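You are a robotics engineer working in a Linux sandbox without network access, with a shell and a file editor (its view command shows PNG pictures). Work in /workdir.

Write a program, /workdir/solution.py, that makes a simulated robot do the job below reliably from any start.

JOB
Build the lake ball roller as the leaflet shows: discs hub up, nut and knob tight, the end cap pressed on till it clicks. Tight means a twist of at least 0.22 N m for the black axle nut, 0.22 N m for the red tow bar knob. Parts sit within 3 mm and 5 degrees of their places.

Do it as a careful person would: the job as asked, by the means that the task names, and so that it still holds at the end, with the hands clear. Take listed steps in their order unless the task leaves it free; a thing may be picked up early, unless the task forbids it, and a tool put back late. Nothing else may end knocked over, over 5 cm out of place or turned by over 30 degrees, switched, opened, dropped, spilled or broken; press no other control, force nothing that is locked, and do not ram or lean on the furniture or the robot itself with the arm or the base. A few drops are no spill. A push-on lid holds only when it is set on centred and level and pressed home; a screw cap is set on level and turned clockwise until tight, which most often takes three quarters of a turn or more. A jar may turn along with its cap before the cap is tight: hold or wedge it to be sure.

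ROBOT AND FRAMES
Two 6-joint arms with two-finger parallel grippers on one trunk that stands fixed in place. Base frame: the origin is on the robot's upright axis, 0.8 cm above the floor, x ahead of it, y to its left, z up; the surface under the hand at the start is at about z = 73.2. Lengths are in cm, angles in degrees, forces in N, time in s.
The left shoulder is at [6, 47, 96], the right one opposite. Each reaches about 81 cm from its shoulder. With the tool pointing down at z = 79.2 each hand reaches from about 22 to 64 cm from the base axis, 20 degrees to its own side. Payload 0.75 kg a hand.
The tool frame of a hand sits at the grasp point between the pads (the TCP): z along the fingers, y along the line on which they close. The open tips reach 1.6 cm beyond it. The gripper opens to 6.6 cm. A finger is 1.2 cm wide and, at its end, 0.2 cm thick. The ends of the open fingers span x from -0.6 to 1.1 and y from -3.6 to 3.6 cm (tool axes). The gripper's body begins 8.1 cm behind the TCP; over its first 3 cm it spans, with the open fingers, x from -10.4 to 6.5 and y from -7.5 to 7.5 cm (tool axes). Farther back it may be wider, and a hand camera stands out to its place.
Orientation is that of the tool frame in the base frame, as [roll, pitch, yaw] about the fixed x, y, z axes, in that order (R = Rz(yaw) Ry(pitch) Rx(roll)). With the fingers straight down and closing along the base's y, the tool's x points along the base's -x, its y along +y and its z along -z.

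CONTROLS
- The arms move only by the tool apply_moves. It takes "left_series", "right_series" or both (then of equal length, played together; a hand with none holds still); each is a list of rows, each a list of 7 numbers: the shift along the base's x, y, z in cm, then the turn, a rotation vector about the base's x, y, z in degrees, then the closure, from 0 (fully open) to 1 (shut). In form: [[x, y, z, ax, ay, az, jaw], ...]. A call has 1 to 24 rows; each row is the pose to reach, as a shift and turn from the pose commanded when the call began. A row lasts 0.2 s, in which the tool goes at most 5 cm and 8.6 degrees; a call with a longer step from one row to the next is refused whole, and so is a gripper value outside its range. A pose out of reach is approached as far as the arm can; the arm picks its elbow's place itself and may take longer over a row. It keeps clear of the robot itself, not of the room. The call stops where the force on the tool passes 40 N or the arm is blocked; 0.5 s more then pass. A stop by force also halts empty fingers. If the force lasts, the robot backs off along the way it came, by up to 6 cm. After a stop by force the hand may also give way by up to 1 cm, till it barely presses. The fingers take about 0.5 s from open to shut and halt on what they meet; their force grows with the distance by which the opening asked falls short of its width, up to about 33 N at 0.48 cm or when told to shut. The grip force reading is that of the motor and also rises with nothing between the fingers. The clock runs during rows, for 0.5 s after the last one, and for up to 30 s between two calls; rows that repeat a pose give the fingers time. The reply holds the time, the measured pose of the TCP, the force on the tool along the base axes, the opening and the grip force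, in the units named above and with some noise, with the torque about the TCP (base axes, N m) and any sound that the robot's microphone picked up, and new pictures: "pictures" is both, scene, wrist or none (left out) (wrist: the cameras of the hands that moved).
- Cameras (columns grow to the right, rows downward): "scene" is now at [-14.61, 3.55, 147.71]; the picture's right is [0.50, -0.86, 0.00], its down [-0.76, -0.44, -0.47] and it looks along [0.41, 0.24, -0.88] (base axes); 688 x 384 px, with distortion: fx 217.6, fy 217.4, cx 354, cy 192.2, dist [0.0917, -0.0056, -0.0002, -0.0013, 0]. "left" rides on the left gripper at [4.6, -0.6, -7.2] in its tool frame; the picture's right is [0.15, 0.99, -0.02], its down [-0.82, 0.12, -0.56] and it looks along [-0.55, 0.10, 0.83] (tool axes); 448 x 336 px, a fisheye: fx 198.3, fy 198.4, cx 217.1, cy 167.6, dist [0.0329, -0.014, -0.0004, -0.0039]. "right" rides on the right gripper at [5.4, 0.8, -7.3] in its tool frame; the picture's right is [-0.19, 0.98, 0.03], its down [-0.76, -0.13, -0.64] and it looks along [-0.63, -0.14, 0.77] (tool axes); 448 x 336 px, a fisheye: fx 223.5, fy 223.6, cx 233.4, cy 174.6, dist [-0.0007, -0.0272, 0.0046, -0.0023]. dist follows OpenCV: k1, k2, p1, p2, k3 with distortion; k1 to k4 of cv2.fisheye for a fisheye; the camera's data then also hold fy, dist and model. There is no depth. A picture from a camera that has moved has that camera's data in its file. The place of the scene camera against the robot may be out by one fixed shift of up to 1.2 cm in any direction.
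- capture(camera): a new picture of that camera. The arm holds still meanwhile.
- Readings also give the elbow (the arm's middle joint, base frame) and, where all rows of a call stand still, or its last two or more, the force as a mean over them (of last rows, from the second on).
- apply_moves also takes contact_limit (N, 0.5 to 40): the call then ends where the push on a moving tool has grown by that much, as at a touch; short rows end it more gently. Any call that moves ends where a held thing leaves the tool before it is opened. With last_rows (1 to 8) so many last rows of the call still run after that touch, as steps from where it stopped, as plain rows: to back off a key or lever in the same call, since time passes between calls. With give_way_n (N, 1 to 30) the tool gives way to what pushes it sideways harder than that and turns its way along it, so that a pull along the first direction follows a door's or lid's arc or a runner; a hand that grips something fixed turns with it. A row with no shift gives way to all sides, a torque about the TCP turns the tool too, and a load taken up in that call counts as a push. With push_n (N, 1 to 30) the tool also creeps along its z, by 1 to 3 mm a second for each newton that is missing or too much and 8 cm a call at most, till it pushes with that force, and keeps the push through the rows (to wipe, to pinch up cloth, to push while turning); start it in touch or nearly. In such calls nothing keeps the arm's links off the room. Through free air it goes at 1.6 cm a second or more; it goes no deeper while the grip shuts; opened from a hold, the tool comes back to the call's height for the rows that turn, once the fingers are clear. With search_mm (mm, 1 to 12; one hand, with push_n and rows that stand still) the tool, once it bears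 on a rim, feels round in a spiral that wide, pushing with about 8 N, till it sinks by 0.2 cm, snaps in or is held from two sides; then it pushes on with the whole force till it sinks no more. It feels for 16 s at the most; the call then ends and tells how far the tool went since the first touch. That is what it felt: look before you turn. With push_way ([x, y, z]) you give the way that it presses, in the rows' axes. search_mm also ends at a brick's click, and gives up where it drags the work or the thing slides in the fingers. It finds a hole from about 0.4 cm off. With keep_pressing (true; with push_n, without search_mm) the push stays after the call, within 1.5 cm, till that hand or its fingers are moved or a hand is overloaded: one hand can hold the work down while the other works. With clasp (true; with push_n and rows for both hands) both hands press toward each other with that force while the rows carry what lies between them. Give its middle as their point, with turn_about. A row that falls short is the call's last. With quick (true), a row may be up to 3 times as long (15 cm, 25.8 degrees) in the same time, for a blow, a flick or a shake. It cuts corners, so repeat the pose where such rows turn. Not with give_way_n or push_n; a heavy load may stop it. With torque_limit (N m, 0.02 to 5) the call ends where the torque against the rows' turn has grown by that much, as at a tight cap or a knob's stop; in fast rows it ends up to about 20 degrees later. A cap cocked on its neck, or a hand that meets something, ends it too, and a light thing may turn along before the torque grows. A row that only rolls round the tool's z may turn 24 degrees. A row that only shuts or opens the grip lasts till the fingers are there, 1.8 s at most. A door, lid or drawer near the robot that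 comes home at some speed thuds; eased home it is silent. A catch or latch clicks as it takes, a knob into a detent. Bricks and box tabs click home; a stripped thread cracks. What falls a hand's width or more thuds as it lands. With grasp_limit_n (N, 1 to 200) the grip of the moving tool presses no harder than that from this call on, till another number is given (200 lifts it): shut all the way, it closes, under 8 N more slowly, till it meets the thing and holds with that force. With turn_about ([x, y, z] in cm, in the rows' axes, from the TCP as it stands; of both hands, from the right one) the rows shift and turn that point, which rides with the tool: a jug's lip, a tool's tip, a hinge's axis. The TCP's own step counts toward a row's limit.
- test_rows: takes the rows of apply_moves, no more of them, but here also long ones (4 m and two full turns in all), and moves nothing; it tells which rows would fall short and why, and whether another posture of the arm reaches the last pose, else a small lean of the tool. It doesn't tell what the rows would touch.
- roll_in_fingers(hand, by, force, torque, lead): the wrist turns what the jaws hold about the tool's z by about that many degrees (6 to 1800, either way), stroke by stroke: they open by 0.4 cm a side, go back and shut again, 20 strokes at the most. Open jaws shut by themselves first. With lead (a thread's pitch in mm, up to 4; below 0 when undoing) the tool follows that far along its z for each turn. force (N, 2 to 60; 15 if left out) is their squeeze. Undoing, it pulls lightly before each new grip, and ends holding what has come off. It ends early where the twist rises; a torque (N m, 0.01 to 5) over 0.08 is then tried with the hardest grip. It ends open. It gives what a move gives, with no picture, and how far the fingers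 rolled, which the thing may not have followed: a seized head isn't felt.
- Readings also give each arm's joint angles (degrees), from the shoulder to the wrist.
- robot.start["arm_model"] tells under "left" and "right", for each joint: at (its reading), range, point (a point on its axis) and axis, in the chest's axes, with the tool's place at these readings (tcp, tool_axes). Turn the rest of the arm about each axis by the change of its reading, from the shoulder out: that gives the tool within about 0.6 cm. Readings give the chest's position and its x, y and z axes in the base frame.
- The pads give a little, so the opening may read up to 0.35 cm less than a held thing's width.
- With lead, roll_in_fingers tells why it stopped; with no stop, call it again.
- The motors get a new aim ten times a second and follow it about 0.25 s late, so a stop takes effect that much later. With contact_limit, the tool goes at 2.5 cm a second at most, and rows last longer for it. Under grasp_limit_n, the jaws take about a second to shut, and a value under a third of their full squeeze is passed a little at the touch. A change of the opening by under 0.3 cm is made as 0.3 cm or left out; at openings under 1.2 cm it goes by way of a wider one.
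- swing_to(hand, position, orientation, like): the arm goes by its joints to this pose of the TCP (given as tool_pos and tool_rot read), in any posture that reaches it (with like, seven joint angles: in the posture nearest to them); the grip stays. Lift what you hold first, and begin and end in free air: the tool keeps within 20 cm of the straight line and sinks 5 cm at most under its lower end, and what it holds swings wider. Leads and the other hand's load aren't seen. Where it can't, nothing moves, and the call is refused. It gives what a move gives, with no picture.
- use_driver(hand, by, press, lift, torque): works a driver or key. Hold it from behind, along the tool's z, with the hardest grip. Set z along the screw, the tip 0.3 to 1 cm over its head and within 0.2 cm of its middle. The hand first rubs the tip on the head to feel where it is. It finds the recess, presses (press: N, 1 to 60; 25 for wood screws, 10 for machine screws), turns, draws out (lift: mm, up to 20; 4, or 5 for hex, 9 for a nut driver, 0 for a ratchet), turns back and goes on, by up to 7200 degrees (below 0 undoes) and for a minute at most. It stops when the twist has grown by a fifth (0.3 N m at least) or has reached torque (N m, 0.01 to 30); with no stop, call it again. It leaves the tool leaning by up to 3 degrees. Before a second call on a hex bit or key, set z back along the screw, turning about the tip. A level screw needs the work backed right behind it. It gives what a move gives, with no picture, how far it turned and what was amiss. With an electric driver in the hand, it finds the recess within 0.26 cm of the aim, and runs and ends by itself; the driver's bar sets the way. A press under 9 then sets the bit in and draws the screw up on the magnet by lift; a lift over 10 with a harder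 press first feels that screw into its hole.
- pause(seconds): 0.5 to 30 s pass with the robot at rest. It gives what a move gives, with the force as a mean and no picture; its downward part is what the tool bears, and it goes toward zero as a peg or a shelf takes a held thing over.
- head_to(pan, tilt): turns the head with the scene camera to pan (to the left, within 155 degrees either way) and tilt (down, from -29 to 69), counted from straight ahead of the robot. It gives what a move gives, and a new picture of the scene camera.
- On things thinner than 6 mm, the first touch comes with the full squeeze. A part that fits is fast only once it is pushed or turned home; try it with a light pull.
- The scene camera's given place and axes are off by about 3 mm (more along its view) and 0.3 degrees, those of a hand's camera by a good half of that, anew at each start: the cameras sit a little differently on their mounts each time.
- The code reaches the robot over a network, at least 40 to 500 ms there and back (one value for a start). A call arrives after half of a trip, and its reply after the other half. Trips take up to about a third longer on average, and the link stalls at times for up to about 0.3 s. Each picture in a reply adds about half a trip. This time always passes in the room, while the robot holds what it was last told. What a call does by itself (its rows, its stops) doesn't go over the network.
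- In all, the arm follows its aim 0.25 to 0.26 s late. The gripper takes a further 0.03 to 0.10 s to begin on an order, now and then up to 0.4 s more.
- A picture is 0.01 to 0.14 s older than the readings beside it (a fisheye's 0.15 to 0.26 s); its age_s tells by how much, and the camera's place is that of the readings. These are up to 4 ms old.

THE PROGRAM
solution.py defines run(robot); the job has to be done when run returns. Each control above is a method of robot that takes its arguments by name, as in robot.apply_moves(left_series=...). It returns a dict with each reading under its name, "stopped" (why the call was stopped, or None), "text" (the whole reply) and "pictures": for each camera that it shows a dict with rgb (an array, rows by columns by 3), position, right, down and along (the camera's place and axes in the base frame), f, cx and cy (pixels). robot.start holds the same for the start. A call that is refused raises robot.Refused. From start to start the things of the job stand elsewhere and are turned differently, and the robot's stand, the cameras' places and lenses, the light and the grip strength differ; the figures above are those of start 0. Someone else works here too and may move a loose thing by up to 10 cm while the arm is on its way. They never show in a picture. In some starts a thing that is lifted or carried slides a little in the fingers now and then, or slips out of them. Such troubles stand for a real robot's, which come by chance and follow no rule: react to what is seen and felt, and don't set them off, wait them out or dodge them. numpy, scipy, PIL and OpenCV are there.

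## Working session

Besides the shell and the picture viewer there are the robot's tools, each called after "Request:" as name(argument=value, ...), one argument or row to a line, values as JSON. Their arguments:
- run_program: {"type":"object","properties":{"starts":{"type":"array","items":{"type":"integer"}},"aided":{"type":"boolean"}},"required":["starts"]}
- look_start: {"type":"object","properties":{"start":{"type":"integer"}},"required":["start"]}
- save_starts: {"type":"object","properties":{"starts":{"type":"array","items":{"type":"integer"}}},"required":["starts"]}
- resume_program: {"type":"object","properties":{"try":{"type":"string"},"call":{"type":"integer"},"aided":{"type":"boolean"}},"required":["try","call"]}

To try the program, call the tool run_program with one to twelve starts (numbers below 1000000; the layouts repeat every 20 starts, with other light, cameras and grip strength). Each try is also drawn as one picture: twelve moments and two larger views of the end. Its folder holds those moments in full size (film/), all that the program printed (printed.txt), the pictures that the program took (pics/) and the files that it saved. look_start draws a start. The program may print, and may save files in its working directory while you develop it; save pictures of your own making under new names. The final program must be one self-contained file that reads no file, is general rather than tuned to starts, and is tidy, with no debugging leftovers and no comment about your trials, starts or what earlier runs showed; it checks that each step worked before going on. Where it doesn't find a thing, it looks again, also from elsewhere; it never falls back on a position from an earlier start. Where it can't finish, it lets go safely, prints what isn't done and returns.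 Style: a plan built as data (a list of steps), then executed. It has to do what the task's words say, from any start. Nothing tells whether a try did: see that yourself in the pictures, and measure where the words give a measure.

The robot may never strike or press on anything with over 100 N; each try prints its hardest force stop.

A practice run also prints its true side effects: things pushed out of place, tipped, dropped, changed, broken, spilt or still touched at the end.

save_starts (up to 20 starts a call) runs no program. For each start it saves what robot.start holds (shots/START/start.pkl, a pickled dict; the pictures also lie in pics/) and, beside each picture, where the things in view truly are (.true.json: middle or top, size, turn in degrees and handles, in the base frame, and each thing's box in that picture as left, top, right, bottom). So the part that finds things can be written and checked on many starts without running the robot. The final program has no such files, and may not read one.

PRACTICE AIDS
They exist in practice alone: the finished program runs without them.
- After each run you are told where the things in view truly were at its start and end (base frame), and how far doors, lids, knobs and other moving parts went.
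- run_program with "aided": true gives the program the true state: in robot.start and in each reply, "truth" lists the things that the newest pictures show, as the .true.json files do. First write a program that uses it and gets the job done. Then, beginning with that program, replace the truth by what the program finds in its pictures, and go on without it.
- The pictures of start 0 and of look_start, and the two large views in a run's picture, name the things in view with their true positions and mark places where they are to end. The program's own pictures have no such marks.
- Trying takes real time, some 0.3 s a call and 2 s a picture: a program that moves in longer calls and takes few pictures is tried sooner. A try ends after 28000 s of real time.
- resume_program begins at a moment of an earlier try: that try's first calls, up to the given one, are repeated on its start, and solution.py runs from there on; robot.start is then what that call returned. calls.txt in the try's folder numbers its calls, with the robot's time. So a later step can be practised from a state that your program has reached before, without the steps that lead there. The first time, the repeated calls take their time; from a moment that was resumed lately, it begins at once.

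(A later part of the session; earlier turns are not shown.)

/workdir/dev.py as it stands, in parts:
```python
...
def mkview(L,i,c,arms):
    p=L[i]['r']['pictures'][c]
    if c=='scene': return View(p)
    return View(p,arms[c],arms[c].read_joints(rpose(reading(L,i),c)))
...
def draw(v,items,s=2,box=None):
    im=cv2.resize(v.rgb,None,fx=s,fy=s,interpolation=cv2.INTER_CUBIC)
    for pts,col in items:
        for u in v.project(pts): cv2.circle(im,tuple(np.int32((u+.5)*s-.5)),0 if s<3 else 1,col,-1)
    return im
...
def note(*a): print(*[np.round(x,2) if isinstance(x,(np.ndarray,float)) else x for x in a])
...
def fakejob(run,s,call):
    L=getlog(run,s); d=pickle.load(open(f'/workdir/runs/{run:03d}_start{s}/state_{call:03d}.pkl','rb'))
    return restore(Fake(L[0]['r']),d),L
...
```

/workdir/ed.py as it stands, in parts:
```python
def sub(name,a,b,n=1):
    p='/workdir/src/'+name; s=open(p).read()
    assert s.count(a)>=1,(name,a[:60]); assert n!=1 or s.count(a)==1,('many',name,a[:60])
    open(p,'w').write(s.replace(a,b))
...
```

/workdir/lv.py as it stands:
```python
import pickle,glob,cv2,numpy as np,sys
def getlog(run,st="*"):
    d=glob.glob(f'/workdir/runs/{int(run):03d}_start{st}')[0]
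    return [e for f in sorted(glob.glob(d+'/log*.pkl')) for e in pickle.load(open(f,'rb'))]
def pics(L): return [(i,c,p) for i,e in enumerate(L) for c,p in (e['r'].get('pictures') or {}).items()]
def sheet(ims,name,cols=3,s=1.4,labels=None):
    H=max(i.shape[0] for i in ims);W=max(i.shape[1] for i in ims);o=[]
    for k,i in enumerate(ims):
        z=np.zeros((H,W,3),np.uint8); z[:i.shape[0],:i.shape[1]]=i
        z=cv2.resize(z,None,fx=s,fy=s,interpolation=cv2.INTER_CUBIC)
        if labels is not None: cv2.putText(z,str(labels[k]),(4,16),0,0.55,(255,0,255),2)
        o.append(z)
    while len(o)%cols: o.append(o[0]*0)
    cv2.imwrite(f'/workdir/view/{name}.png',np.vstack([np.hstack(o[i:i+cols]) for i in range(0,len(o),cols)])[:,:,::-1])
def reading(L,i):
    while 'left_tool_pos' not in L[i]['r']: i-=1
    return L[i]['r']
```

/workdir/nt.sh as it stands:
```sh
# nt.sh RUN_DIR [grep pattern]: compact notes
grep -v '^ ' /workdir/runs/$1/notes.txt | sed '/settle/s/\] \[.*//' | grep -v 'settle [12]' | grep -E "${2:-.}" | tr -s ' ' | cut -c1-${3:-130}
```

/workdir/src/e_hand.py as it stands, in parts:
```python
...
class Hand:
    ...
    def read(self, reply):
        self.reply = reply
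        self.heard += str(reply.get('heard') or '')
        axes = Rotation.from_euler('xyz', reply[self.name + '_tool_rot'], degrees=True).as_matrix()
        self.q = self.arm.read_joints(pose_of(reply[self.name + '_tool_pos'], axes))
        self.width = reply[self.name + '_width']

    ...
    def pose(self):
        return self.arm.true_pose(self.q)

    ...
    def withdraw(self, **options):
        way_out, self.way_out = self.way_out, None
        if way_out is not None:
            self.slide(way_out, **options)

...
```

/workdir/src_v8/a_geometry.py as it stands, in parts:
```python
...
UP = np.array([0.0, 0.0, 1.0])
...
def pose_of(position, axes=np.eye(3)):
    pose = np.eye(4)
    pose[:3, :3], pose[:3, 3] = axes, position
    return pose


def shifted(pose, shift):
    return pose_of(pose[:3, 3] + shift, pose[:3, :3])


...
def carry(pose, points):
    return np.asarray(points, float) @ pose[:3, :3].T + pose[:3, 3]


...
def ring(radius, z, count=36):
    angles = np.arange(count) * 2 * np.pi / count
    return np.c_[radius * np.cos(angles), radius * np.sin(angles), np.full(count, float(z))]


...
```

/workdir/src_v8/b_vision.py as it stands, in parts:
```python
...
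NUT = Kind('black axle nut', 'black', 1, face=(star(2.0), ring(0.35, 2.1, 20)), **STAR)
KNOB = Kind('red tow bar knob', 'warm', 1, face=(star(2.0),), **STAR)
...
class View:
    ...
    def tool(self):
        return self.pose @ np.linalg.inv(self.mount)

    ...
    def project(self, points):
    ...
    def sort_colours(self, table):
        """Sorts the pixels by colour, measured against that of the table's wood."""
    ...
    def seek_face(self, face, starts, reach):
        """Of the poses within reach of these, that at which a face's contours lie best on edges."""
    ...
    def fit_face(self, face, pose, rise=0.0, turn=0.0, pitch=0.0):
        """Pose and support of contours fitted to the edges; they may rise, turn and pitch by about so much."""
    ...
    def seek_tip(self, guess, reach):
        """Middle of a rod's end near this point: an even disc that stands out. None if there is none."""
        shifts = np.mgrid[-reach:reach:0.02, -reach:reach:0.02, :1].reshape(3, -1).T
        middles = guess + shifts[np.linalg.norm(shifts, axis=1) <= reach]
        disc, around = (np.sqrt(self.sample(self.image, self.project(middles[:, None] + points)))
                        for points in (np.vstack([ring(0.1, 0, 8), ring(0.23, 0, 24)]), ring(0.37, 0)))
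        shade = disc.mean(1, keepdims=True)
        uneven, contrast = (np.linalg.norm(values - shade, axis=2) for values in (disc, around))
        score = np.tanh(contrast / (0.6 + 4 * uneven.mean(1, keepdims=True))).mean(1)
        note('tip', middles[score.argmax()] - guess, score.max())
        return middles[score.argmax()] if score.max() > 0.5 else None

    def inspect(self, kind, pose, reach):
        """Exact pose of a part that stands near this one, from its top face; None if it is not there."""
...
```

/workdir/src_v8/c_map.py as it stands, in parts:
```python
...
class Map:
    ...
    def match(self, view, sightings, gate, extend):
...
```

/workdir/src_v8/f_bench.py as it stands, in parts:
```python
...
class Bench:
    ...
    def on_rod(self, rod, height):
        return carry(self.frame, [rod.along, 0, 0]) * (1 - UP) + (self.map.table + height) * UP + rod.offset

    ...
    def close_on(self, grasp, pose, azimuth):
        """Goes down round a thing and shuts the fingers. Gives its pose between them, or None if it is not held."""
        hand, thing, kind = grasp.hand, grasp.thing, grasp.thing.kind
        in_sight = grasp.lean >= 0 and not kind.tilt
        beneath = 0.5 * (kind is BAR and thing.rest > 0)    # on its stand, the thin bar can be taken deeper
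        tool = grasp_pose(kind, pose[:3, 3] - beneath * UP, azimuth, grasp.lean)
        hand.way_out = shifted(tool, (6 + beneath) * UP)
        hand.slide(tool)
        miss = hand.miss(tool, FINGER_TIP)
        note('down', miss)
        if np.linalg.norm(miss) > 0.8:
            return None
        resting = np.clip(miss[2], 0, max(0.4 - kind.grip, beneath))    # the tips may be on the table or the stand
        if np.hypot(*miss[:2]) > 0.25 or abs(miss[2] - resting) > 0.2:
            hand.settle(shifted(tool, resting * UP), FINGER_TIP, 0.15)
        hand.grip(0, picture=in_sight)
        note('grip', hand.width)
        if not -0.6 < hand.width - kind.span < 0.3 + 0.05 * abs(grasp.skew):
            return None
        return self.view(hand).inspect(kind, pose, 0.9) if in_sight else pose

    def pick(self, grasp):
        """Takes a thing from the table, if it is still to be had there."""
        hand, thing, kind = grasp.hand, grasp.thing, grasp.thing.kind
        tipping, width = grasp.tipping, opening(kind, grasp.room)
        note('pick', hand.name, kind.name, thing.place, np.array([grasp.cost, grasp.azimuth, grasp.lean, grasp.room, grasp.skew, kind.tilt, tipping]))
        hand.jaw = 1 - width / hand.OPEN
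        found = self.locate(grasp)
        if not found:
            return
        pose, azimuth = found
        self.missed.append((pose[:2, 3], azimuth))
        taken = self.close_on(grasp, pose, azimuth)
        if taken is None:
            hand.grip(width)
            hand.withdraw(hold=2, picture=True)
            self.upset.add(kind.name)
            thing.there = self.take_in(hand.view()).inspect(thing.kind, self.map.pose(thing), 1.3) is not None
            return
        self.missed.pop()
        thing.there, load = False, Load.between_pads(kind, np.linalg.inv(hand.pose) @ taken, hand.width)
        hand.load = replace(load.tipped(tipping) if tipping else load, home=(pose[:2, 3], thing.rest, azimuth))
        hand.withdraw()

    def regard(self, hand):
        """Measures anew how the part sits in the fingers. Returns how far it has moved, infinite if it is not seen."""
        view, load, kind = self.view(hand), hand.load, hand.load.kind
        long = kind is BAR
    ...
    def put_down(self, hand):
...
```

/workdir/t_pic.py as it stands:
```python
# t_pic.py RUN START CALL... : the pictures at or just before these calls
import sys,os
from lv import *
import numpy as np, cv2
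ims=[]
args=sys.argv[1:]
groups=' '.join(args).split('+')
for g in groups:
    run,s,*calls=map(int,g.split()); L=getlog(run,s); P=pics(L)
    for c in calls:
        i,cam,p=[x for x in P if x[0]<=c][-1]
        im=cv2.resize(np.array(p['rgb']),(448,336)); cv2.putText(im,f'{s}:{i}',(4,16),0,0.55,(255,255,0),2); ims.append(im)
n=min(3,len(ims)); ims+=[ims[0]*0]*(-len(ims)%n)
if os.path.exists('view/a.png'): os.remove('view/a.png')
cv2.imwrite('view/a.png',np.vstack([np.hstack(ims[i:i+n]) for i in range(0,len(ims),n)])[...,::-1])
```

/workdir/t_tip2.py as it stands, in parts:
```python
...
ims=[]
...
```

```bash
cd /workdir && OMP_NUM_THREADS=1 python3 t_pic.py 48 1064 115 127 139 193 321 329; grep -nE "^(12[5-8]|13[89]|115|114)\b" runs/048_start1064/calls.txt | cut -c1-200; cat src/e_hand.py | sed -n 1,208p
```

```text
114:114 346.8 s apply_moves
115:115 348.1 s apply_moves
125:125 381.7 s apply_moves
126:126 384.3 s apply_moves
127:127 385.6 s apply_moves
128:128 387.0 s apply_moves
138:138 411.9 s apply_moves
139:139 413.3 s apply_moves

# ---------------------------------------------------------------------------------------------
# Moving a hand
# ---------------------------------------------------------------------------------------------

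class Trouble(Exception):
    """A step did not work."""


class Hand:
    """Drives one arm. Its joints trail their command by friction, which is learnt and made up for."""

    OPEN = 6.6
    TRAIL = np.array([0.16, 0.8, 0.5, 0.18, 0.25, 0.22])
    DROOP = np.array([0.0, 0.3, 0.4, 0.0, 0.0, 0.0])
    DROOP_PER_NM = np.array([0.0, 0.1, 0.0, 0.0, 0.0, 0.0])

    def __init__(self, robot, name):
        self.robot, self.name = robot, name
        self.arm = Arm(name, np.add(robot.start['chest position'], robot.start['arm_model'][name]['point'][1]))
        self.jaw, self.load, self.heard = 0.0, None, ''
        self.lost = None        # kind of the part that has just slipped out
        self.way_out = None     # pose to go straight back to from a tight place
        self.way = np.ones(6)   # sense in which each joint went last
        self.learnt = {1: np.zeros(6), -1: np.zeros(6)}
        self.read(robot.start)
        self.aim = self.arm.read_pose(self.q)

    def read(self, reply):
        self.reply = reply
        self.heard += str(reply.get('heard') or '')
        axes = Rotation.from_euler('xyz', reply[self.name + '_tool_rot'], degrees=True).as_matrix()
        self.q = self.arm.read_joints(pose_of(reply[self.name + '_tool_pos'], axes))
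        self.width = reply[self.name + '_width']

    @property
    def pose(self):
        return self.arm.true_pose(self.q)

    @property
    def azimuth(self):
        return heading(self.pose[:, 1]) + 90

    @property
    def twist(self):
        """Torque against a clockwise turn about the vertical: the mean of two ways to read it."""
        moment, along = np.array(self.reply[self.name + '_moment']), self.pose[:3, 2]
        return (moment[2] + moment @ along / along[2]) / 2

    @property
    def clicked(self):
        return 'click' in self.heard or 'snap' in self.heard

    @property
    def lag(self):
        return wrap(self.q - self.arm.read_joints(self.aim))

    def usual_lag(self, q, way):
        learnt = np.where(way > 0, self.learnt[1], self.learnt[-1])
        return self.DROOP + self.DROOP_PER_NM * self.arm.levers(q)[1] - way * self.TRAIL + learnt

    def send(self, aims, picture=False, **options):
        """Plays commanded poses, one a row. Returns why it stopped early, or None."""
        poses = [self.aim]
        for aim in aims:
            last = poses[-1]
            shift, turn = motion(last, aim)
            parts = 1 + int(max(np.linalg.norm(shift) / 4.9, np.linalg.norm(turn) / 8.4))
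            poses += [blend(last, aim, (part + 1) / parts) for part in range(parts)]
        poses = poses[1:]
        while poses:
            count = 1
            while count < min(24, len(poses)) and np.linalg.norm(motion(self.aim, poses[count])[1]) < 150:
                count += 1
            batch, poses = poses[:count], poses[count:]
            rows = [np.hstack([*motion(self.aim, pose), self.jaw]).tolist() for pose in batch]
            extra = {'pictures': 'wrist'} if picture and not poses else {}
            self.read(self.robot.apply_moves(**{self.name + '_series': rows}, **options, **extra))
            self.aim = batch[-1]
            stopped = self.reply['stopped'] or next((line for line in self.reply if 'out of reach' in line), None)
            if stopped:
                note('STOP', stopped)
                self.regain()
            if self.load and self.width < self.load.kind.span - 0.9:
                self.lost, self.load = self.load.kind, None
                raise Trouble(f'the {self.lost.name} slipped out of the fingers')
            if stopped:
                return stopped
        return None

    def regain(self):
        """Commands the pose that the tool has, after a call that left the command unknown."""
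        q = self.q
        self.aim = self.arm.read_pose(q)
        turn = Rotation.from_matrix(self.aim[:3, :3]).as_euler('xyz', degrees=True)
        self.read(self.robot.swing_to(hand=self.name, position=self.aim[:3, 3].tolist(), orientation=turn.tolist(),
                                      like=np.insert(q, 2, 0).tolist()))

    def follow(self, postures, keep=False, learn=True, hold=1, **options):
        """Goes through joint readings, one a row. With keep, joints that go on as before keep their present lag."""
        way, mark, last = self.way.copy(), self.q.copy(), self.q
        kept, actual = np.full(6, keep), self.lag - self.usual_lag(self.q, self.way)
        run, aims = np.zeros(6), []
        for q in postures:
            turned = (q - mark) * way < -0.12
            way[turned] *= -1
            mark = np.where(turned | ((q - mark) * way > 0), q, mark)
            run = np.where(turned, 0, run) + (q - last) * way
            kept &= ~turned
            aims.append(self.arm.read_pose(q - self.usual_lag(q, way) - kept * actual))
            last = q
        stopped = self.send(aims + aims[-1:] * hold, **options)
        self.way = way
        if learn and not stopped:
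            surprise = np.clip(self.lag - self.usual_lag(self.q, way), -0.8, 0.8) * (run > 1.0)
            for sign, learnt in self.learnt.items():
                learnt += 0.4 * surprise * (way == sign)
        return stopped

    def travel(self, goal, space, **options):
        """Goes to a posture by a way that keeps clear, slower where there is little room."""
        corners = space.route(self.q, goal)
        if corners is None:
            raise Trouble(f'the {self.name} arm finds no clear way')
        postures = [self.q]
        for a, b in zip(corners, corners[1:]):
            length = effort(a, b) + 1e-6
            marks = paces(length, lambda s: np.clip(1.6 * space.clearance(a + (b - a) * s / length), 1.0, 4.5),
                          b is corners[-1])
            postures += [a + (b - a) * s / length for s in marks]
        stopped = self.follow(postures[1:], **options)
        if stopped:
            back = postures[np.argmin([effort(q, self.q) for q in postures])::-1]
            self.follow(back[:7], learn=False)
            raise Trouble(f'the {self.name} arm was stopped on its way: {stopped}')

    def posture(self, pose):
        q = self.arm.joints(pose, -8)
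        if q is None:
            raise Trouble(f'the {self.name} arm cannot reach')
        return q

    def line(self, start, end, pace):
        """Joint readings along the straight way between two true poses."""
        shift, turn = motion(start, end)
        length = max(np.linalg.norm(shift), 0.3 * np.linalg.norm(turn), 1e-6)
        return [self.posture(blend(start, end, mark / length)) for mark in paces(length, lambda s: pace, True)]

    def slide(self, end, pace=2.0, start=None, **options):
        return self.follow(self.line(self.pose if start is None else start, end, pace), keep=True, **options)

    def sink(self, end, pace, **options):
        """Goes down to a pose along the vertical through it. A long way ends at a hard touch."""
        depth = self.pose[2, 3] - end[2, 3]
        if depth > 2.6:
            options['contact_limit'] = 20
        return self.slide(end, pace, shifted(end, depth * UP), learn=False, **options)

    def miss(self, pose, point):
        return carry(self.pose, point) - carry(pose, point)

    def settle(self, pose, point, tolerance, rise=1.5):
        """Brings a point of the tool to its place by a run-up from above, repeated until it is near enough."""
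        goal, higher = self.posture(pose), self.posture(shifted(pose, 0.5 * UP))
        way = np.where(abs(goal - higher) > 0.03, np.sign(goal - higher), self.way)
        run_up = np.clip(goal - higher, -1, 1) * 2 * rise + way * [0.45, 0.3, 0.3, 0.7, 0.7, 0.7]
        back = self.arm.read_pose(goal - run_up - self.usual_lag(goal, -way))
        lag, offset = self.usual_lag(goal, way), np.zeros(3)
        forth = [self.arm.read_pose(goal - run_up * share - lag) for share in (0.7, 0.45, 0.25, 0.12, 0.04, 0, 0)]
        for attempt in range(4):
            stopped = self.send([shifted(aim, offset) for aim in [back, back] + forth])
            if stopped:
                raise Trouble(f'the {self.name} arm was stopped: {stopped}')
            self.way = way.copy()
            miss = self.miss(pose, point)
            note('settle', attempt, miss, self.q - goal)
            if np.hypot(*miss[:2]) < tolerance and abs(miss[2]) < 0.1 + tolerance:
                break
            offset = np.clip(offset - miss * (0.9 if attempt == 0 else 0.6), [-0.8, -0.8, -0.4], 0.8)

    def grip(self, width, hold=3, **options):
        self.jaw = float(np.clip(1 - width / self.OPEN, 0, 1))
        return self.send([self.aim] * hold, **options)

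    def release(self, width):
        self.load = None
        self.grip(width)

    def withdraw(self, **options):
        way_out, self.way_out = self.way_out, None
        if way_out is not None:
            self.slide(way_out, **options)

    def view(self):
        """The picture of the last reply, or a new one."""
        if self.name not in (self.reply.get('pictures') or {}):
            self.send([self.aim], picture=True)
        return View(self.reply['pictures'][self.name], self.arm, self.q)


def paces(length, limit, gentle_end):
    """Marks along a way, with steps no longer than limit(mark), easing in and out."""
    marks, at = [], 0.0
    while at < length:
        at += min(limit(at), 0.8 + 1.2 * at, (0.08 if gentle_end else 1.5) + 0.5 * (length - at))
        marks.append(min(at, length))
    return np.array(marks)
```

View /workdir/view/a.png

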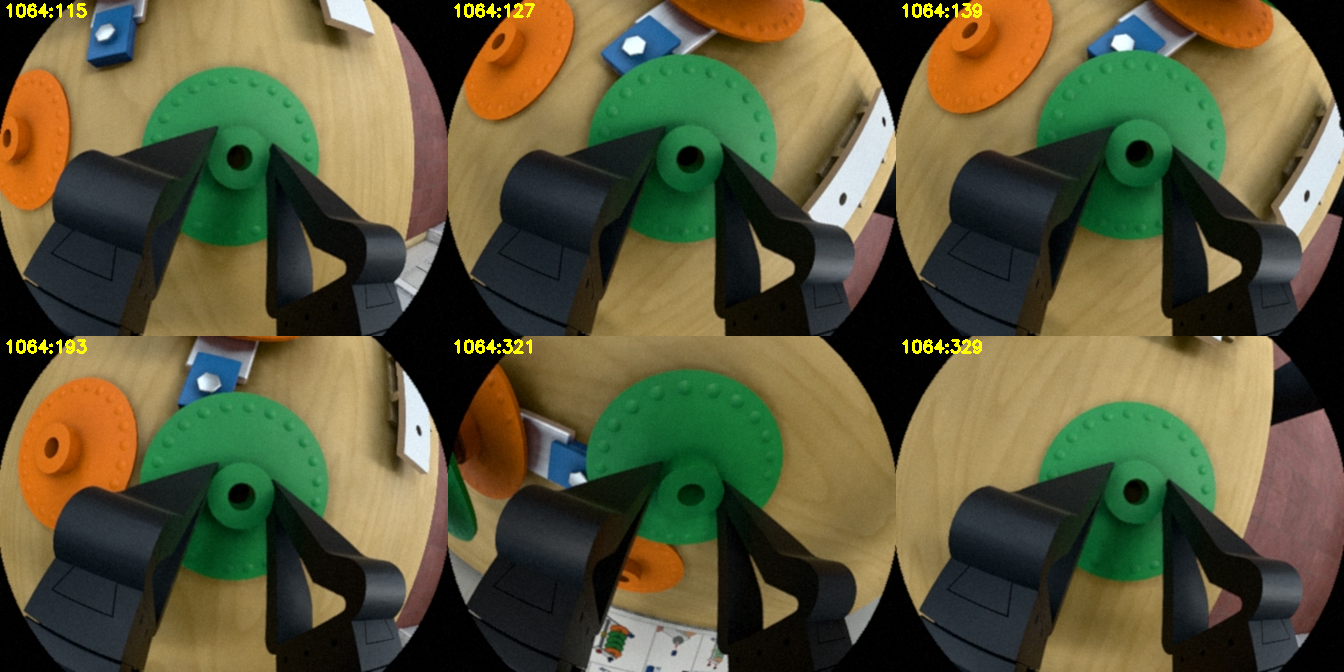

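```bash
cd /workdir && cp -r src src_v9 && cat > tmp_b.py <<'E'
from ed import sub
sub('f_bench.py','''        return self.view(hand).inspect(kind, pose, 0.9) if in_sight else pose
''','''        if not in_sight:
            return pose
        view = self.view(hand)
        seen = (view.inspect(kind, shifted(pose, rise * UP), 0.9) for rise in (0, 0.4, 0.8))
        return next((each for each in seen if each is not None), None)
''')
sub('f_bench.py','''        """Takes a thing from the table, if it is still to be had there."""''','''        """Takes a thing from the table, if it is still there. One that lay propped on another is only laid flat."""''')
sub('f_bench.py','''home=(pose[:2, 3], thing.rest, azimuth))
        hand.withdraw()
''','''home=(pose[:2, 3], thing.rest, azimuth))
        hand.withdraw()
        if taken[2, 3] > pose[2, 3] + 0.4:
            note('PROPPED', taken[2, 3] - pose[2, 3])
            self.put_down(hand)
''')
E
python3 tmp_b.py; sh nt.sh 048_start1094 "" 150 | awk '$1>=283 && $1<=325'; echo; sh nt.sh 048_start1019 "" 150 | awk '($1>=418 && $1<=452) || ($1>=560 && $1<=585)'
```

```text
283 held [0.27 0.11 0.66] -0.00 [ 2.6 -6.3 16.7]
283 past 24.80 4 0.66
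284 regard [0.03 0.02 0.04] 0.95 -0.11
285 settle 0 [-0.02 -0.12 -0.11
286 held [-0.09 -0.07 -0.13] -0.00 [ 6.4 -10. 3.7]
286 past 24.80 5 -0.13
287 regard [-0.02 -0.03 -0.01] 0.95 -0.11
288 settle 0 [-0.15 -0.28 -0.01
291 settle 3 [-0.07 -0.19 -0.08
292 held [-0.18 -0.16 0.08] -0.00 [-1.5 -3.4 5.3]
292 past 22.50 0 0.08
293 STOP stopped in row 7 (left hand): the force on the tool changed by as much as was asked; the commanded pose now lies on the row's line, as far al
294 held [-0.21 -0.58 6.72] -0.00 [-1.5 0.6 4. ]
295 STOP stopped in row 4 (left hand): the force on the tool changed by as much as was asked; the commanded pose now lies on the row's line, as far al
296 held [-0.33 -0.68 4.56] -0.00 [-0.7 0.3 4.8]
296 TROUBLE the grey sleeve jams
299 regard [-0.06 -0.1 -0.03] 0.86 -0.11
300 put [31.5 -4. 74.84] [31.51 -4.01 74.83] [ 36.77 230.56 7.4 ]
304 tip [0.18 0.66 0. ] 0.6294731
304 pick left grey sleeve [31.51 -4.01] [ 18.03 236.99 35. 7.65 0. 0. 0. ]
306 inspect grey sleeve [31.82 -3.59 74.81] 0.99
307 down [-0.01 0.03 -0.01]
308 grip 1.76
308 inspect grey sleeve [31.76 -3.42 74.85] 0.96
309 approach [42.76 50. 0. 11.3 34.84]
311 regard [ 0.02 -0.01 -0.03] 0.95 0.00
313 held [-0.01 0.02 0.05] 0.00 [ 5.3 -4.8 1.6]
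313 past 24.80 0 0.05
314 regard [ 0.02 0.01 -0. ] 0.95 0.00
315 held [-0.02 -0. 0.09] 0.00 [ 0.2 -1.3 4.3]
315 past 22.50 0 0.09
316 held [-0.09 -0.08 -0.08] 0.00 [ 1.5 -0.9 3.9]
318 tip [-0.04 -0.04 0. ] 0.6928943
319 shows grey sleeve 0.61 0.99
319 ===== thread yellow bobbin (tow bar)
319 pick left yellow bobbin [35.45 19.44] [ 14.86 408. 35. 3.19 0. 0. 0. ]
320 inspect yellow bobbin [35.5 19.4 74.84] 0.96
321 down [-0.06 -0.04 0.04]
322 grip 3.10
322 inspect yellow bobbin [35.68 19.21 74.87] 0.99
323 approach [33.04 60. 0. 17.1 35.18]
324 regard [ 0.02 0. -0.03] 0.94 0.00

419 inspect side bar [54.96 18.08 95.96] 0.88
419 ===== screw on black axle nut (axle)
420 tip [ 0.1 -0.06 0. ] 0.89512837
420 pick left black axle nut [47.88 -4.53] [ 37.37 318.88 35. 4.92 0. 0. -0. ]
422 inspect black axle nut [47.85 -4.55 73.44] 0.88
423 down [-0. -0.16 -0.05]
424 grip 2.97
424 inspect black axle nut [47.74 -4.72 73.37] 0.73
425 approach [27.86 0. 0. 24.05 35.03]
426 regard [ 0.02 0.03 -0.3 ] 0.74 0.00
428 held [0.09 0.08 0.25] 0.00 [ 1. -0.7 3.7]
429 held [0.16 0.01 0.42] 0.00 [ 2.3 -2.4 10.3]
429 past 26.60 0 0.30
430 held [ 0.72 -0.05 1.79] 0.00 [10. -4.9 19.9]
431 held [ 0.5 -0.01 1.39] 0.00 [-2.3 0.9 23.5]
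431 TROUBLE the black axle nut jams
434 regard [-0.3 -0.47 -0.26] 0.49 0.00
435 put [34.5 32. 73.48] [34.52 31.97 73.36] [ 28.74 122.23 3.47]
439 tip [-0.04 0.06 0. ] 0.8583925
439 pick left black axle nut [34.52 31.97] [ 14.18 122.15 35. 3.45 0. 0. -0. ]
441 inspect black axle nut [34.51 30.96 73.45] 1.00
441 pick left black axle nut [34.51 30.96] [ 7.8 118.86 35. 2.85 0. 0. -0. ]
442 inspect black axle nut [34.52 30.93 73.46] 0.89
443 down [ 0.13 -0.22 -0. ]
444 settle 0 [ 0.09 -0.11 -0.04
445 grip 2.97
445 inspect black axle nut [34.61 30.83 73.39] 0.64
446 approach [27.45 0. 0. 24.05 34.7 ]
448 regard [ 0. 0.01 -0.06] 0.68 0.00
450 settle 0 [-0.01 -0.11 -0.13
560 pick left red tow bar knob [37.5 2.03] [ 39.44 394.86 35. 2.93 0. 0. 0. ]
562 inspect red tow bar knob [37.43 2.05 73.43] 0.90
563 down [ 0.11 -0.17 0.29]
564 settle 0 [ 0.14 -0.01 0.11
565 grip 2.97
565 inspect red tow bar knob [37.48 1.82 73.37] 0.86
566 approach [23.49 0. 0. 24.05 34.92]
567 regard [-0.08 0.02 -0.36] 0.79 0.00
567 TROUBLE the red tow bar knob has shifted in the fingers
569 regard [ 0.08 -0.02 0.3 ] 0.83 0.00
570 put [34.5 32. 73.49] [34.77 31.88 73.49] [ 29.86 122.23 3.51]
574 tip [0.02 0.04 0. ] 0.8979928
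574 pick left red tow bar knob [34.77 31.88] [ 14.48 122.05 35. 3.28 0. 0. 0. ]
576 inspect red tow bar knob [34.77 31.76 73.45] 0.90
577 down [ 0.26 -0.11 0.1 ]
578 settle 0 [ 0.08 -0.1 0.04
579 grip 2.97
579 inspect red tow bar knob [34.88 31.83 73.42] 0.86
580 approach [25.49 0. 0. 24.05 34.68]
582 regard [-0.06 0.02 -0.32] 0.76 0.00
584 settle 0 [-0.03 0.09 -0.34
```

```bash
cd /workdir && cat > tmp_c.py <<'E'
import glob,re,numpy as np,collections
# rise of the in-hand inspect over the locate inspect, by kind
R=collections.defaultdict(list)
for f in sorted(glob.glob('runs/04[0-9]_start*/notes.txt')+glob.glob('runs/03[0-9]_start*/notes.txt')):
    L=open(f).read().splitlines(); last=None
    for i,l in enumerate(L):
        m=re.match(r'\d+ inspect (.*?) \[\s*(\S+)\s+(\S+)\s+([\d.]+)\s*\] ([\d.]+)',l)
        if m:
            z=float(m[4])
            if ' grip ' in L[i-1] and last and last[0]==m[1] and float(m[5])>.58: R[m[1]].append(z-last[1])
            last=(m[1],z)
for k,v in R.items(): print(k,len(v),np.round(np.percentile(v,[0,1,50,99,100]),2))
E
python3 tmp_c.py
```

```text
black spacer 306 [-0.09 -0.06  0.04  0.15  0.24]
orange disc 129 [-0.03 -0.02  0.04  0.13  0.18]
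white bush 136 [-0.1  -0.07  0.02  0.11  0.22]
green disc 196 [-0.07 -0.02  0.04  0.15  0.16]
grey sleeve 150 [-0.07 -0.06  0.05  0.2   0.24]
yellow bobbin 69 [-0.1  -0.08  0.04  0.17  0.2 ]
side bar 67 [-0.03 -0.03  0.03  0.1   0.16]
red tow bar knob 84 [-0.16 -0.13 -0.04  0.05  0.06]
black axle nut 78 [-0.13 -0.12 -0.06  0.    0.  ]
blue end cap 79 [-0.01 -0.01  0.03  0.08  0.08]
```

```bash
cd /workdir && sh nt.sh 048_start1094 "" 150 | awk '$1>=255 && $1<=283'; cat > tmp_c.py <<'E'
import glob,re,numpy as np,collections
R=collections.defaultdict(list); T=[]
for f in sorted(glob.glob('runs/04[0-9]_start*/notes.txt')+glob.glob('runs/03[0-9]_start*/notes.txt')):
    L=open(f).read().splitlines(); kind=None; first=False; n=0
    for i,l in enumerate(L):
        m=re.match(r'\d+ pick left (.*?) \[',l)
        if m: kind=m[1]
        if ' approach ' in l: first=True
        m=re.match(r'\d+ regard \[\s*(\S+)\s+(\S+)\s+([-\d.]+)\s*\] ([\d.]+)',l)
        if m and first: R[kind].append(float(m[3])); first=False
        if '===== thread grey sleeve' in l or '===== thread white bush' in l:
            m=re.match(r'(\d+) tip \[\s*(\S+)\s+(\S+)\s+([-\d.]+)\s*\] ([\d.]+)',L[i+1])
            if m: T.append((f.split('/')[1],l.split()[4],int(m[1]),float(m[2]),float(m[3]),float(m[5])))
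for k,v in R.items(): print(k,len(v),np.round(np.percentile(v,[0,5,10,25,50,75,95,100]),2))
print(len(T))
for t in sorted(T,key=lambda t:t[-1])[:25]: print(t)
E
python3 tmp_c.py
```

```text
256 tip [ 0.02 -0.06 0. ] 0.7385219
257 shows white bush 0.69 1.00
257 ===== thread grey sleeve (tow bar)
258 tip [-0.16 -0.54 0. ] 0.66631216
258 pick left grey sleeve [43.29 -9.07] [ 21.46 318. 35. 2.98 0. 0. 0. ]
260 inspect grey sleeve [43.17 -9.06 75.82] 0.96
261 down [ 0.07 -0.1 0.24]
262 settle 0 [ 0.02 0.05 -0.09
263 grip 1.87
263 inspect grey sleeve [43.05 -9.17 75.89] 0.95
264 approach [26.48 40. 0. 11.3 35.1 ]
265 regard [0.03 0.01 0.05] 0.96 0.00
267 settle 0 [-0.01 -0.15 -0.14
269 held [0.02 0.05 0.71] -0.00 [ 5.5 -9.3 8. ]
269 past 24.80 0 0.71
270 regard [-0.01 -0.01 -0.01] 0.93 -0.02
271 settle 0 [ 0.1 -0.02 -0.19
272 held [0.3 0.16 0.65] -0.00 [ 3.3 -6.1 15.1]
272 past 24.80 1 0.65
273 regard [-0.07 -0.08 -0.01] 0.90 -0.02
274 settle 0 [-0.03 -0.12 -0.29
276 held [0.28 0.17 0.65] -0.00 [ 3.2 -6.4 15.5]
276 past 24.80 2 0.65
277 regard [-0.03 -0.03 0.06] 0.95 -0.04
278 settle 0 [-0.03 -0.07 -0.18
279 held [ 0.04 -0.07 0.72] -0.00 [ 4.7 -7.3 8.1]
279 past 24.80 3 0.72
280 regard [-0.04 -0.04 -0.02] 0.86 -0.04
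281 settle 0 [-0.05 -0.16 -0.15
283 held [0.27 0.11 0.66] -0.00 [ 2.6 -6.3 16.7]
283 past 24.80 4 0.66
white bush 113 [-0.37 -0.11 -0.06 -0.02  0.01  0.04  0.08  0.09]
orange disc 113 [-0.22 -0.03 -0.02  0.    0.02  0.05  0.09  0.14]
black spacer 227 [-0.46 -0.1  -0.06 -0.03 -0.01  0.01  0.04  0.09]
green disc 172 [-0.48 -0.04 -0.02  0.    0.02  0.04  0.08  0.15]
grey sleeve 114 [-2.14 -0.04 -0.03 -0.01  0.02  0.04  0.06  0.11]
yellow bobbin 55 [-0.07 -0.06 -0.05 -0.04 -0.01  0.01  0.04  0.05]
side bar 54 [-0.53 -0.42 -0.22 -0.03  0.    0.02  0.03  0.05]
red tow bar knob 54 [-0.36 -0.2  -0.16 -0.11 -0.04 -0.01  0.03  0.07]
black axle nut 54 [-0.3  -0.17 -0.14 -0.1  -0.06 -0.03 -0.01  0.02]
blue end cap 60 [-0.29 -0.11 -0.07 -0.03  0.01  0.04  0.14  0.18]
125
('039_start144', 'bush', 25, -0.2, 0.02, 0.6238255)
('048_start1094', 'bush', 62, -0.16, -0.02, 0.6268278)
('033_start114', 'sleeve', 267, -0.12, 0.1, 0.6350882)
('034_start130', 'sleeve', 261, 0.02, 0.14, 0.6415281)
('039_start143', 'sleeve', 304, -0.28, 0.14, 0.6482591)
('033_start113', 'sleeve', 262, -0.18, 0.02, 0.65176713)
('030_start100', 'bush', 45, 0.0, -0.08, 0.66010255)
('033_start114', 'bush', 69, -0.14, 0.0, 0.66101444)
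('034_start135', 'sleeve', 219, 0.08, 0.12, 0.6653326)
('048_start1094', 'sleeve', 258, -0.16, -0.54, 0.66631216)
('039_start143', 'bush', 54, -0.22, -0.04, 0.67630476)
('033_start118', 'sleeve', 255, -0.22, -0.02, 0.67707604)
('030_start104', 'bush', 25, -0.12, -0.02, 0.6791498)
('039_start138', 'sleeve', 235, -0.14, 0.06, 0.69482034)
('034_start135', 'bush', 39, 0.0, 0.0, 0.7043088)
('033_start115', 'sleeve', 240, -0.02, 0.08, 0.7059289)
('034_start127', 'sleeve', 238, 0.04, 0.1, 0.71079636)
('039_start138', 'bush', 37, -0.18, -0.08, 0.7125395)
('034_start127', 'bush', 32, 0.04, 0.0, 0.7145649)
('034_start134', 'bush', 68, -0.22, 0.04, 0.715505)
('048_start1001', 'bush', 50, -0.08, 0.06, 0.7159756)
('030_start103', 'bush', 55, 0.04, -0.02, 0.7231956)
('048_start1064', 'bush', 25, -0.14, -0.08, 0.72378)
('033_start119', 'sleeve', 273, -0.08, 0.1, 0.7240595)
('033_start115', 'bush', 36, -0.12, -0.12, 0.7312689)
```

```bash
cd /workdir && cat t_tip2.py | head -50; cat > tmp_a.py <<'E'
from dev import *
st=sorted(int(f[-7:-4]) for f in glob.glob('runs/048_start1094/state_*'))
job,L=fakejob(48,1094,257)
rod=job.rods['tow bar']; guess=job.on_rod(rod,rod.top); ims=[]
for call in (258,304):
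    v=mkview(L,call,'left',{'left':job.left.arm}); v.sort_colours(job.map.table)
    seen=v.seek_tip(guess,0.7)
    im=draw(v,[(guess+ring(.3,0,12),(255,0,0)),(seen+ring(.3,0,12),(0,255,0))],6)
    u=(v.project(guess)*6).astype(int); ims.append(im[u[1]-300:u[1]+300,u[0]-300:u[0]+300])
cv2.imwrite('view/tip1094.png',np.hstack(ims)[...,::-1])
E
OMP_NUM_THREADS=1 python3 tmp_a.py
```

```text
import dev
from dev import *
last=[]; dev.note=lambda *a: last.append(a)
ims=[]
for d in sorted(g for r in sys.argv[1:] for g in glob.glob(f'runs/0{r}_*')):
    run,s=int(d[5:8]),int(d.split('start')[1]); L=None; o=[]
    for l in open(d+'/notes.txt'):
        if '===== screw' in l:
            c=int(l.split()[0]); L=L or getlog(run,s)
            job=restore(Fake(L[0]['r']),pickle.load(open(f'{d}/state_{c:03d}.pkl','rb'))); rod=job.rods['axle' if 'nut' in l else 'tow bar']
            i=[i for i,_,_ in pics(L) if i>c][0]; v=mkview(L,i,'left',{'left':job.left.arm}); v.sort_colours(job.map.table)
            for reach in (.7,.28):
                p=v.seek_tip(job.on_rod(rod,rod.top),reach); o.append(f'{last[-1][1][:2]}{last[-1][2]:.2f}')
            p=job.on_rod(rod,rod.top)+last[-1][1]; u=np.int32(v.project(p)*4); ims.append(draw(v,[(p+ring(.3,0,12),(255,0,0))],4)[u[1]-70:u[1]+70,u[0]-70:u[0]+70])
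    if o and (o[0]!=o[1] or o[-1]!=o[-2]): print(run,s,*o)
sheet(ims,'a',10,1)
tip [-0.16 -0.54  0.  ] 0.66631216
tip [0.  0.1 0. ] 0.6272465
```

View /workdir/view/tip1094.png

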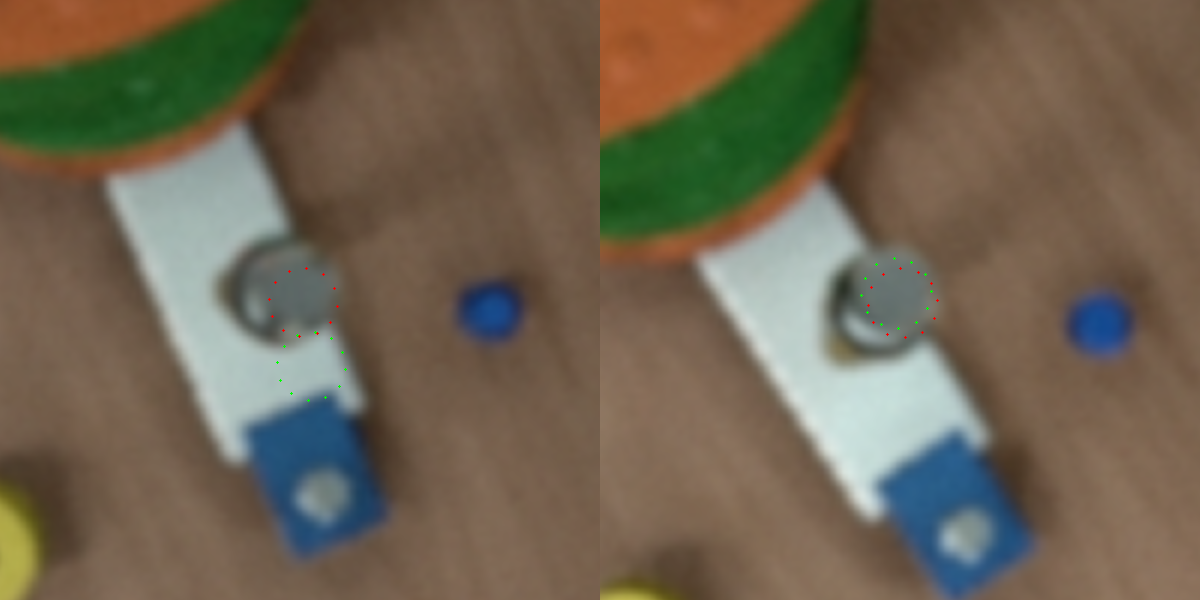

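```bash
cd /workdir && cat >> tmp_c.py <<'E'
print([ (t[0],t[1],t[3],t[4],round(t[5],2)) for t in sorted(T,key=lambda t:-np.hypot(t[3],t[4]))[:12]])
E
python3 tmp_c.py | tail -1; cat > tmp_b.py <<'E'
from ed import sub
sub('b_vision.py','''        score = np.tanh(contrast / (0.6 + 4 * uneven.mean(1, keepdims=True))).mean(1)
''','''        score = np.tanh(contrast / (0.6 + 4 * uneven.mean(1, keepdims=True))).mean(1) - 0.5 * (shifts ** 2).sum(1)
''')
E
python3 tmp_b.py; OMP_NUM_THREADS=1 python3 tmp_a.py
```

```text
[('048_start1094', 'sleeve', -0.16, -0.54, 0.67), ('039_start143', 'sleeve', -0.28, 0.14, 0.65), ('048_start1118', 'sleeve', -0.3, 0.02, 0.82), ('048_start1118', 'bush', -0.26, -0.1, 0.8), ('048_start1090', 'bush', -0.26, -0.04, 0.77), ('048_start1116', 'sleeve', -0.26, -0.04, 0.76), ('034_start125', 'sleeve', -0.1, 0.24, 0.99), ('048_start1116', 'bush', -0.24, -0.1, 0.81), ('034_start125', 'bush', -0.24, 0.06, 0.84), ('033_start113', 'bush', -0.22, -0.1, 0.82), ('033_start119', 'bush', -0.2, -0.12, 0.73), ('033_start116', 'bush', -0.18, -0.14, 0.85)]Traceback (most recent call last):
  File "/workdir/tmp_a.py", line 7, in <module>
    seen=v.seek_tip(guess,0.7)
  File "/workdir/src/b_vision.py", line 307, in seek_tip
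    score = np.tanh(contrast / (0.6 + 4 * uneven.mean(1, keepdims=True))).mean(1) - 0.5 * (shifts ** 2).sum(1)
            ~~~~~~~~~~~~~~~~~~~~~~~~~~~~~~~~~~~~~~~~~~~~~~~~~~~~~~~~~~~~~~~~~~~~~~^~~~~~~~~~~~~~~~~~~~~~~~~~~~
ValueError: operands could not be broadcast together with shapes (3847,) (4900,) 
```

```bash
cd /workdir && cat > tmp_b.py <<'E'
from ed import sub
sub('b_vision.py','''        middles = guess + shifts[np.linalg.norm(shifts, axis=1) <= reach]
''','''        shifts = shifts[np.linalg.norm(shifts, axis=1) <= reach]
        middles = guess + shifts
''')
E
python3 tmp_b.py; OMP_NUM_THREADS=1 python3 tmp_a.py
cat > tmp_a.py <<'E'
from dev import *
st=sorted(int(f[-7:-4]) for f in glob.glob('runs/048_start1019/state_*'))
job,L=fakejob(48,1019,419)
ims=[]
arm=job.left.arm
for kind,c0,xy,calls in ((NUT,424,(47.74,-4.72),(426,)),(KNOB,565,(37.48,1.82),(567,569))):
    v=mkview(L,c0,'left',{'left':arm}); v.sort_colours(job.map.table)
    p=v.inspect(kind,pose_of([*xy,job.map.table]),0.9)
    rel=np.linalg.inv(v.tool)@p
    for call in (c0,*calls):
        v=mkview(L,call,'left',{'left':arm}); v.sort_colours(job.map.table)
        p0=v.tool@rel
        for rise in (0,-.4):
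            p=v.seek_face(kind.face,[p0@pose_of(rise*UP)],.6); p,s=v.fit_face(kind.face,p,.5,3); print(call,rise,(np.linalg.inv(p0)@p)[:3,3],s)
        im=draw(v,[(carry(p0,np.vstack(kind.face)),(0,255,0))],5)
        u=(v.project(carry(p0,2*UP))*5).astype(int); ims.append(im[u[1]-230:u[1]+230,u[0]-230:u[0]+230])
ims.insert(2,ims[0]*0)
cv2.imwrite('view/nut1019.png',np.vstack([np.hstack(ims[:3]),np.hstack(ims[3:])])[...,::-1])
E
OMP_NUM_THREADS=1 python3 tmp_a.py
```

```text
tip [0.   0.08 0.  ] 0.61
tip [0.  0.1 0. ] 0.62
inspect black axle nut [47.74 -4.73 73.38] 0.73
424 0 [ 0.   -0.01 -0.04] 0.7282608695652174
424 -0.4 [-0.   -0.   -0.04] 0.7282608695652174
426 0 [ 0.01  0.   -0.04] 0.6413043478260869
426 -0.4 [-0.02  0.03 -0.3 ] 0.717391304347826
inspect red tow bar knob [37.49  1.82 73.36] 0.86
565 0 [ 0.01 -0.   -0.05] 0.875
565 -0.4 [-0.04 -0.02 -0.4 ] 0.8472222222222222
567 0 [-0.02 -0.01 -0.04] 0.8472222222222222
567 -0.4 [-0.06 -0.07 -0.36] 0.7916666666666666
569 0 [ 0.   -0.01 -0.05] 0.8333333333333334
569 -0.4 [ 0.   -0.01 -0.07] 0.8194444444444444
```

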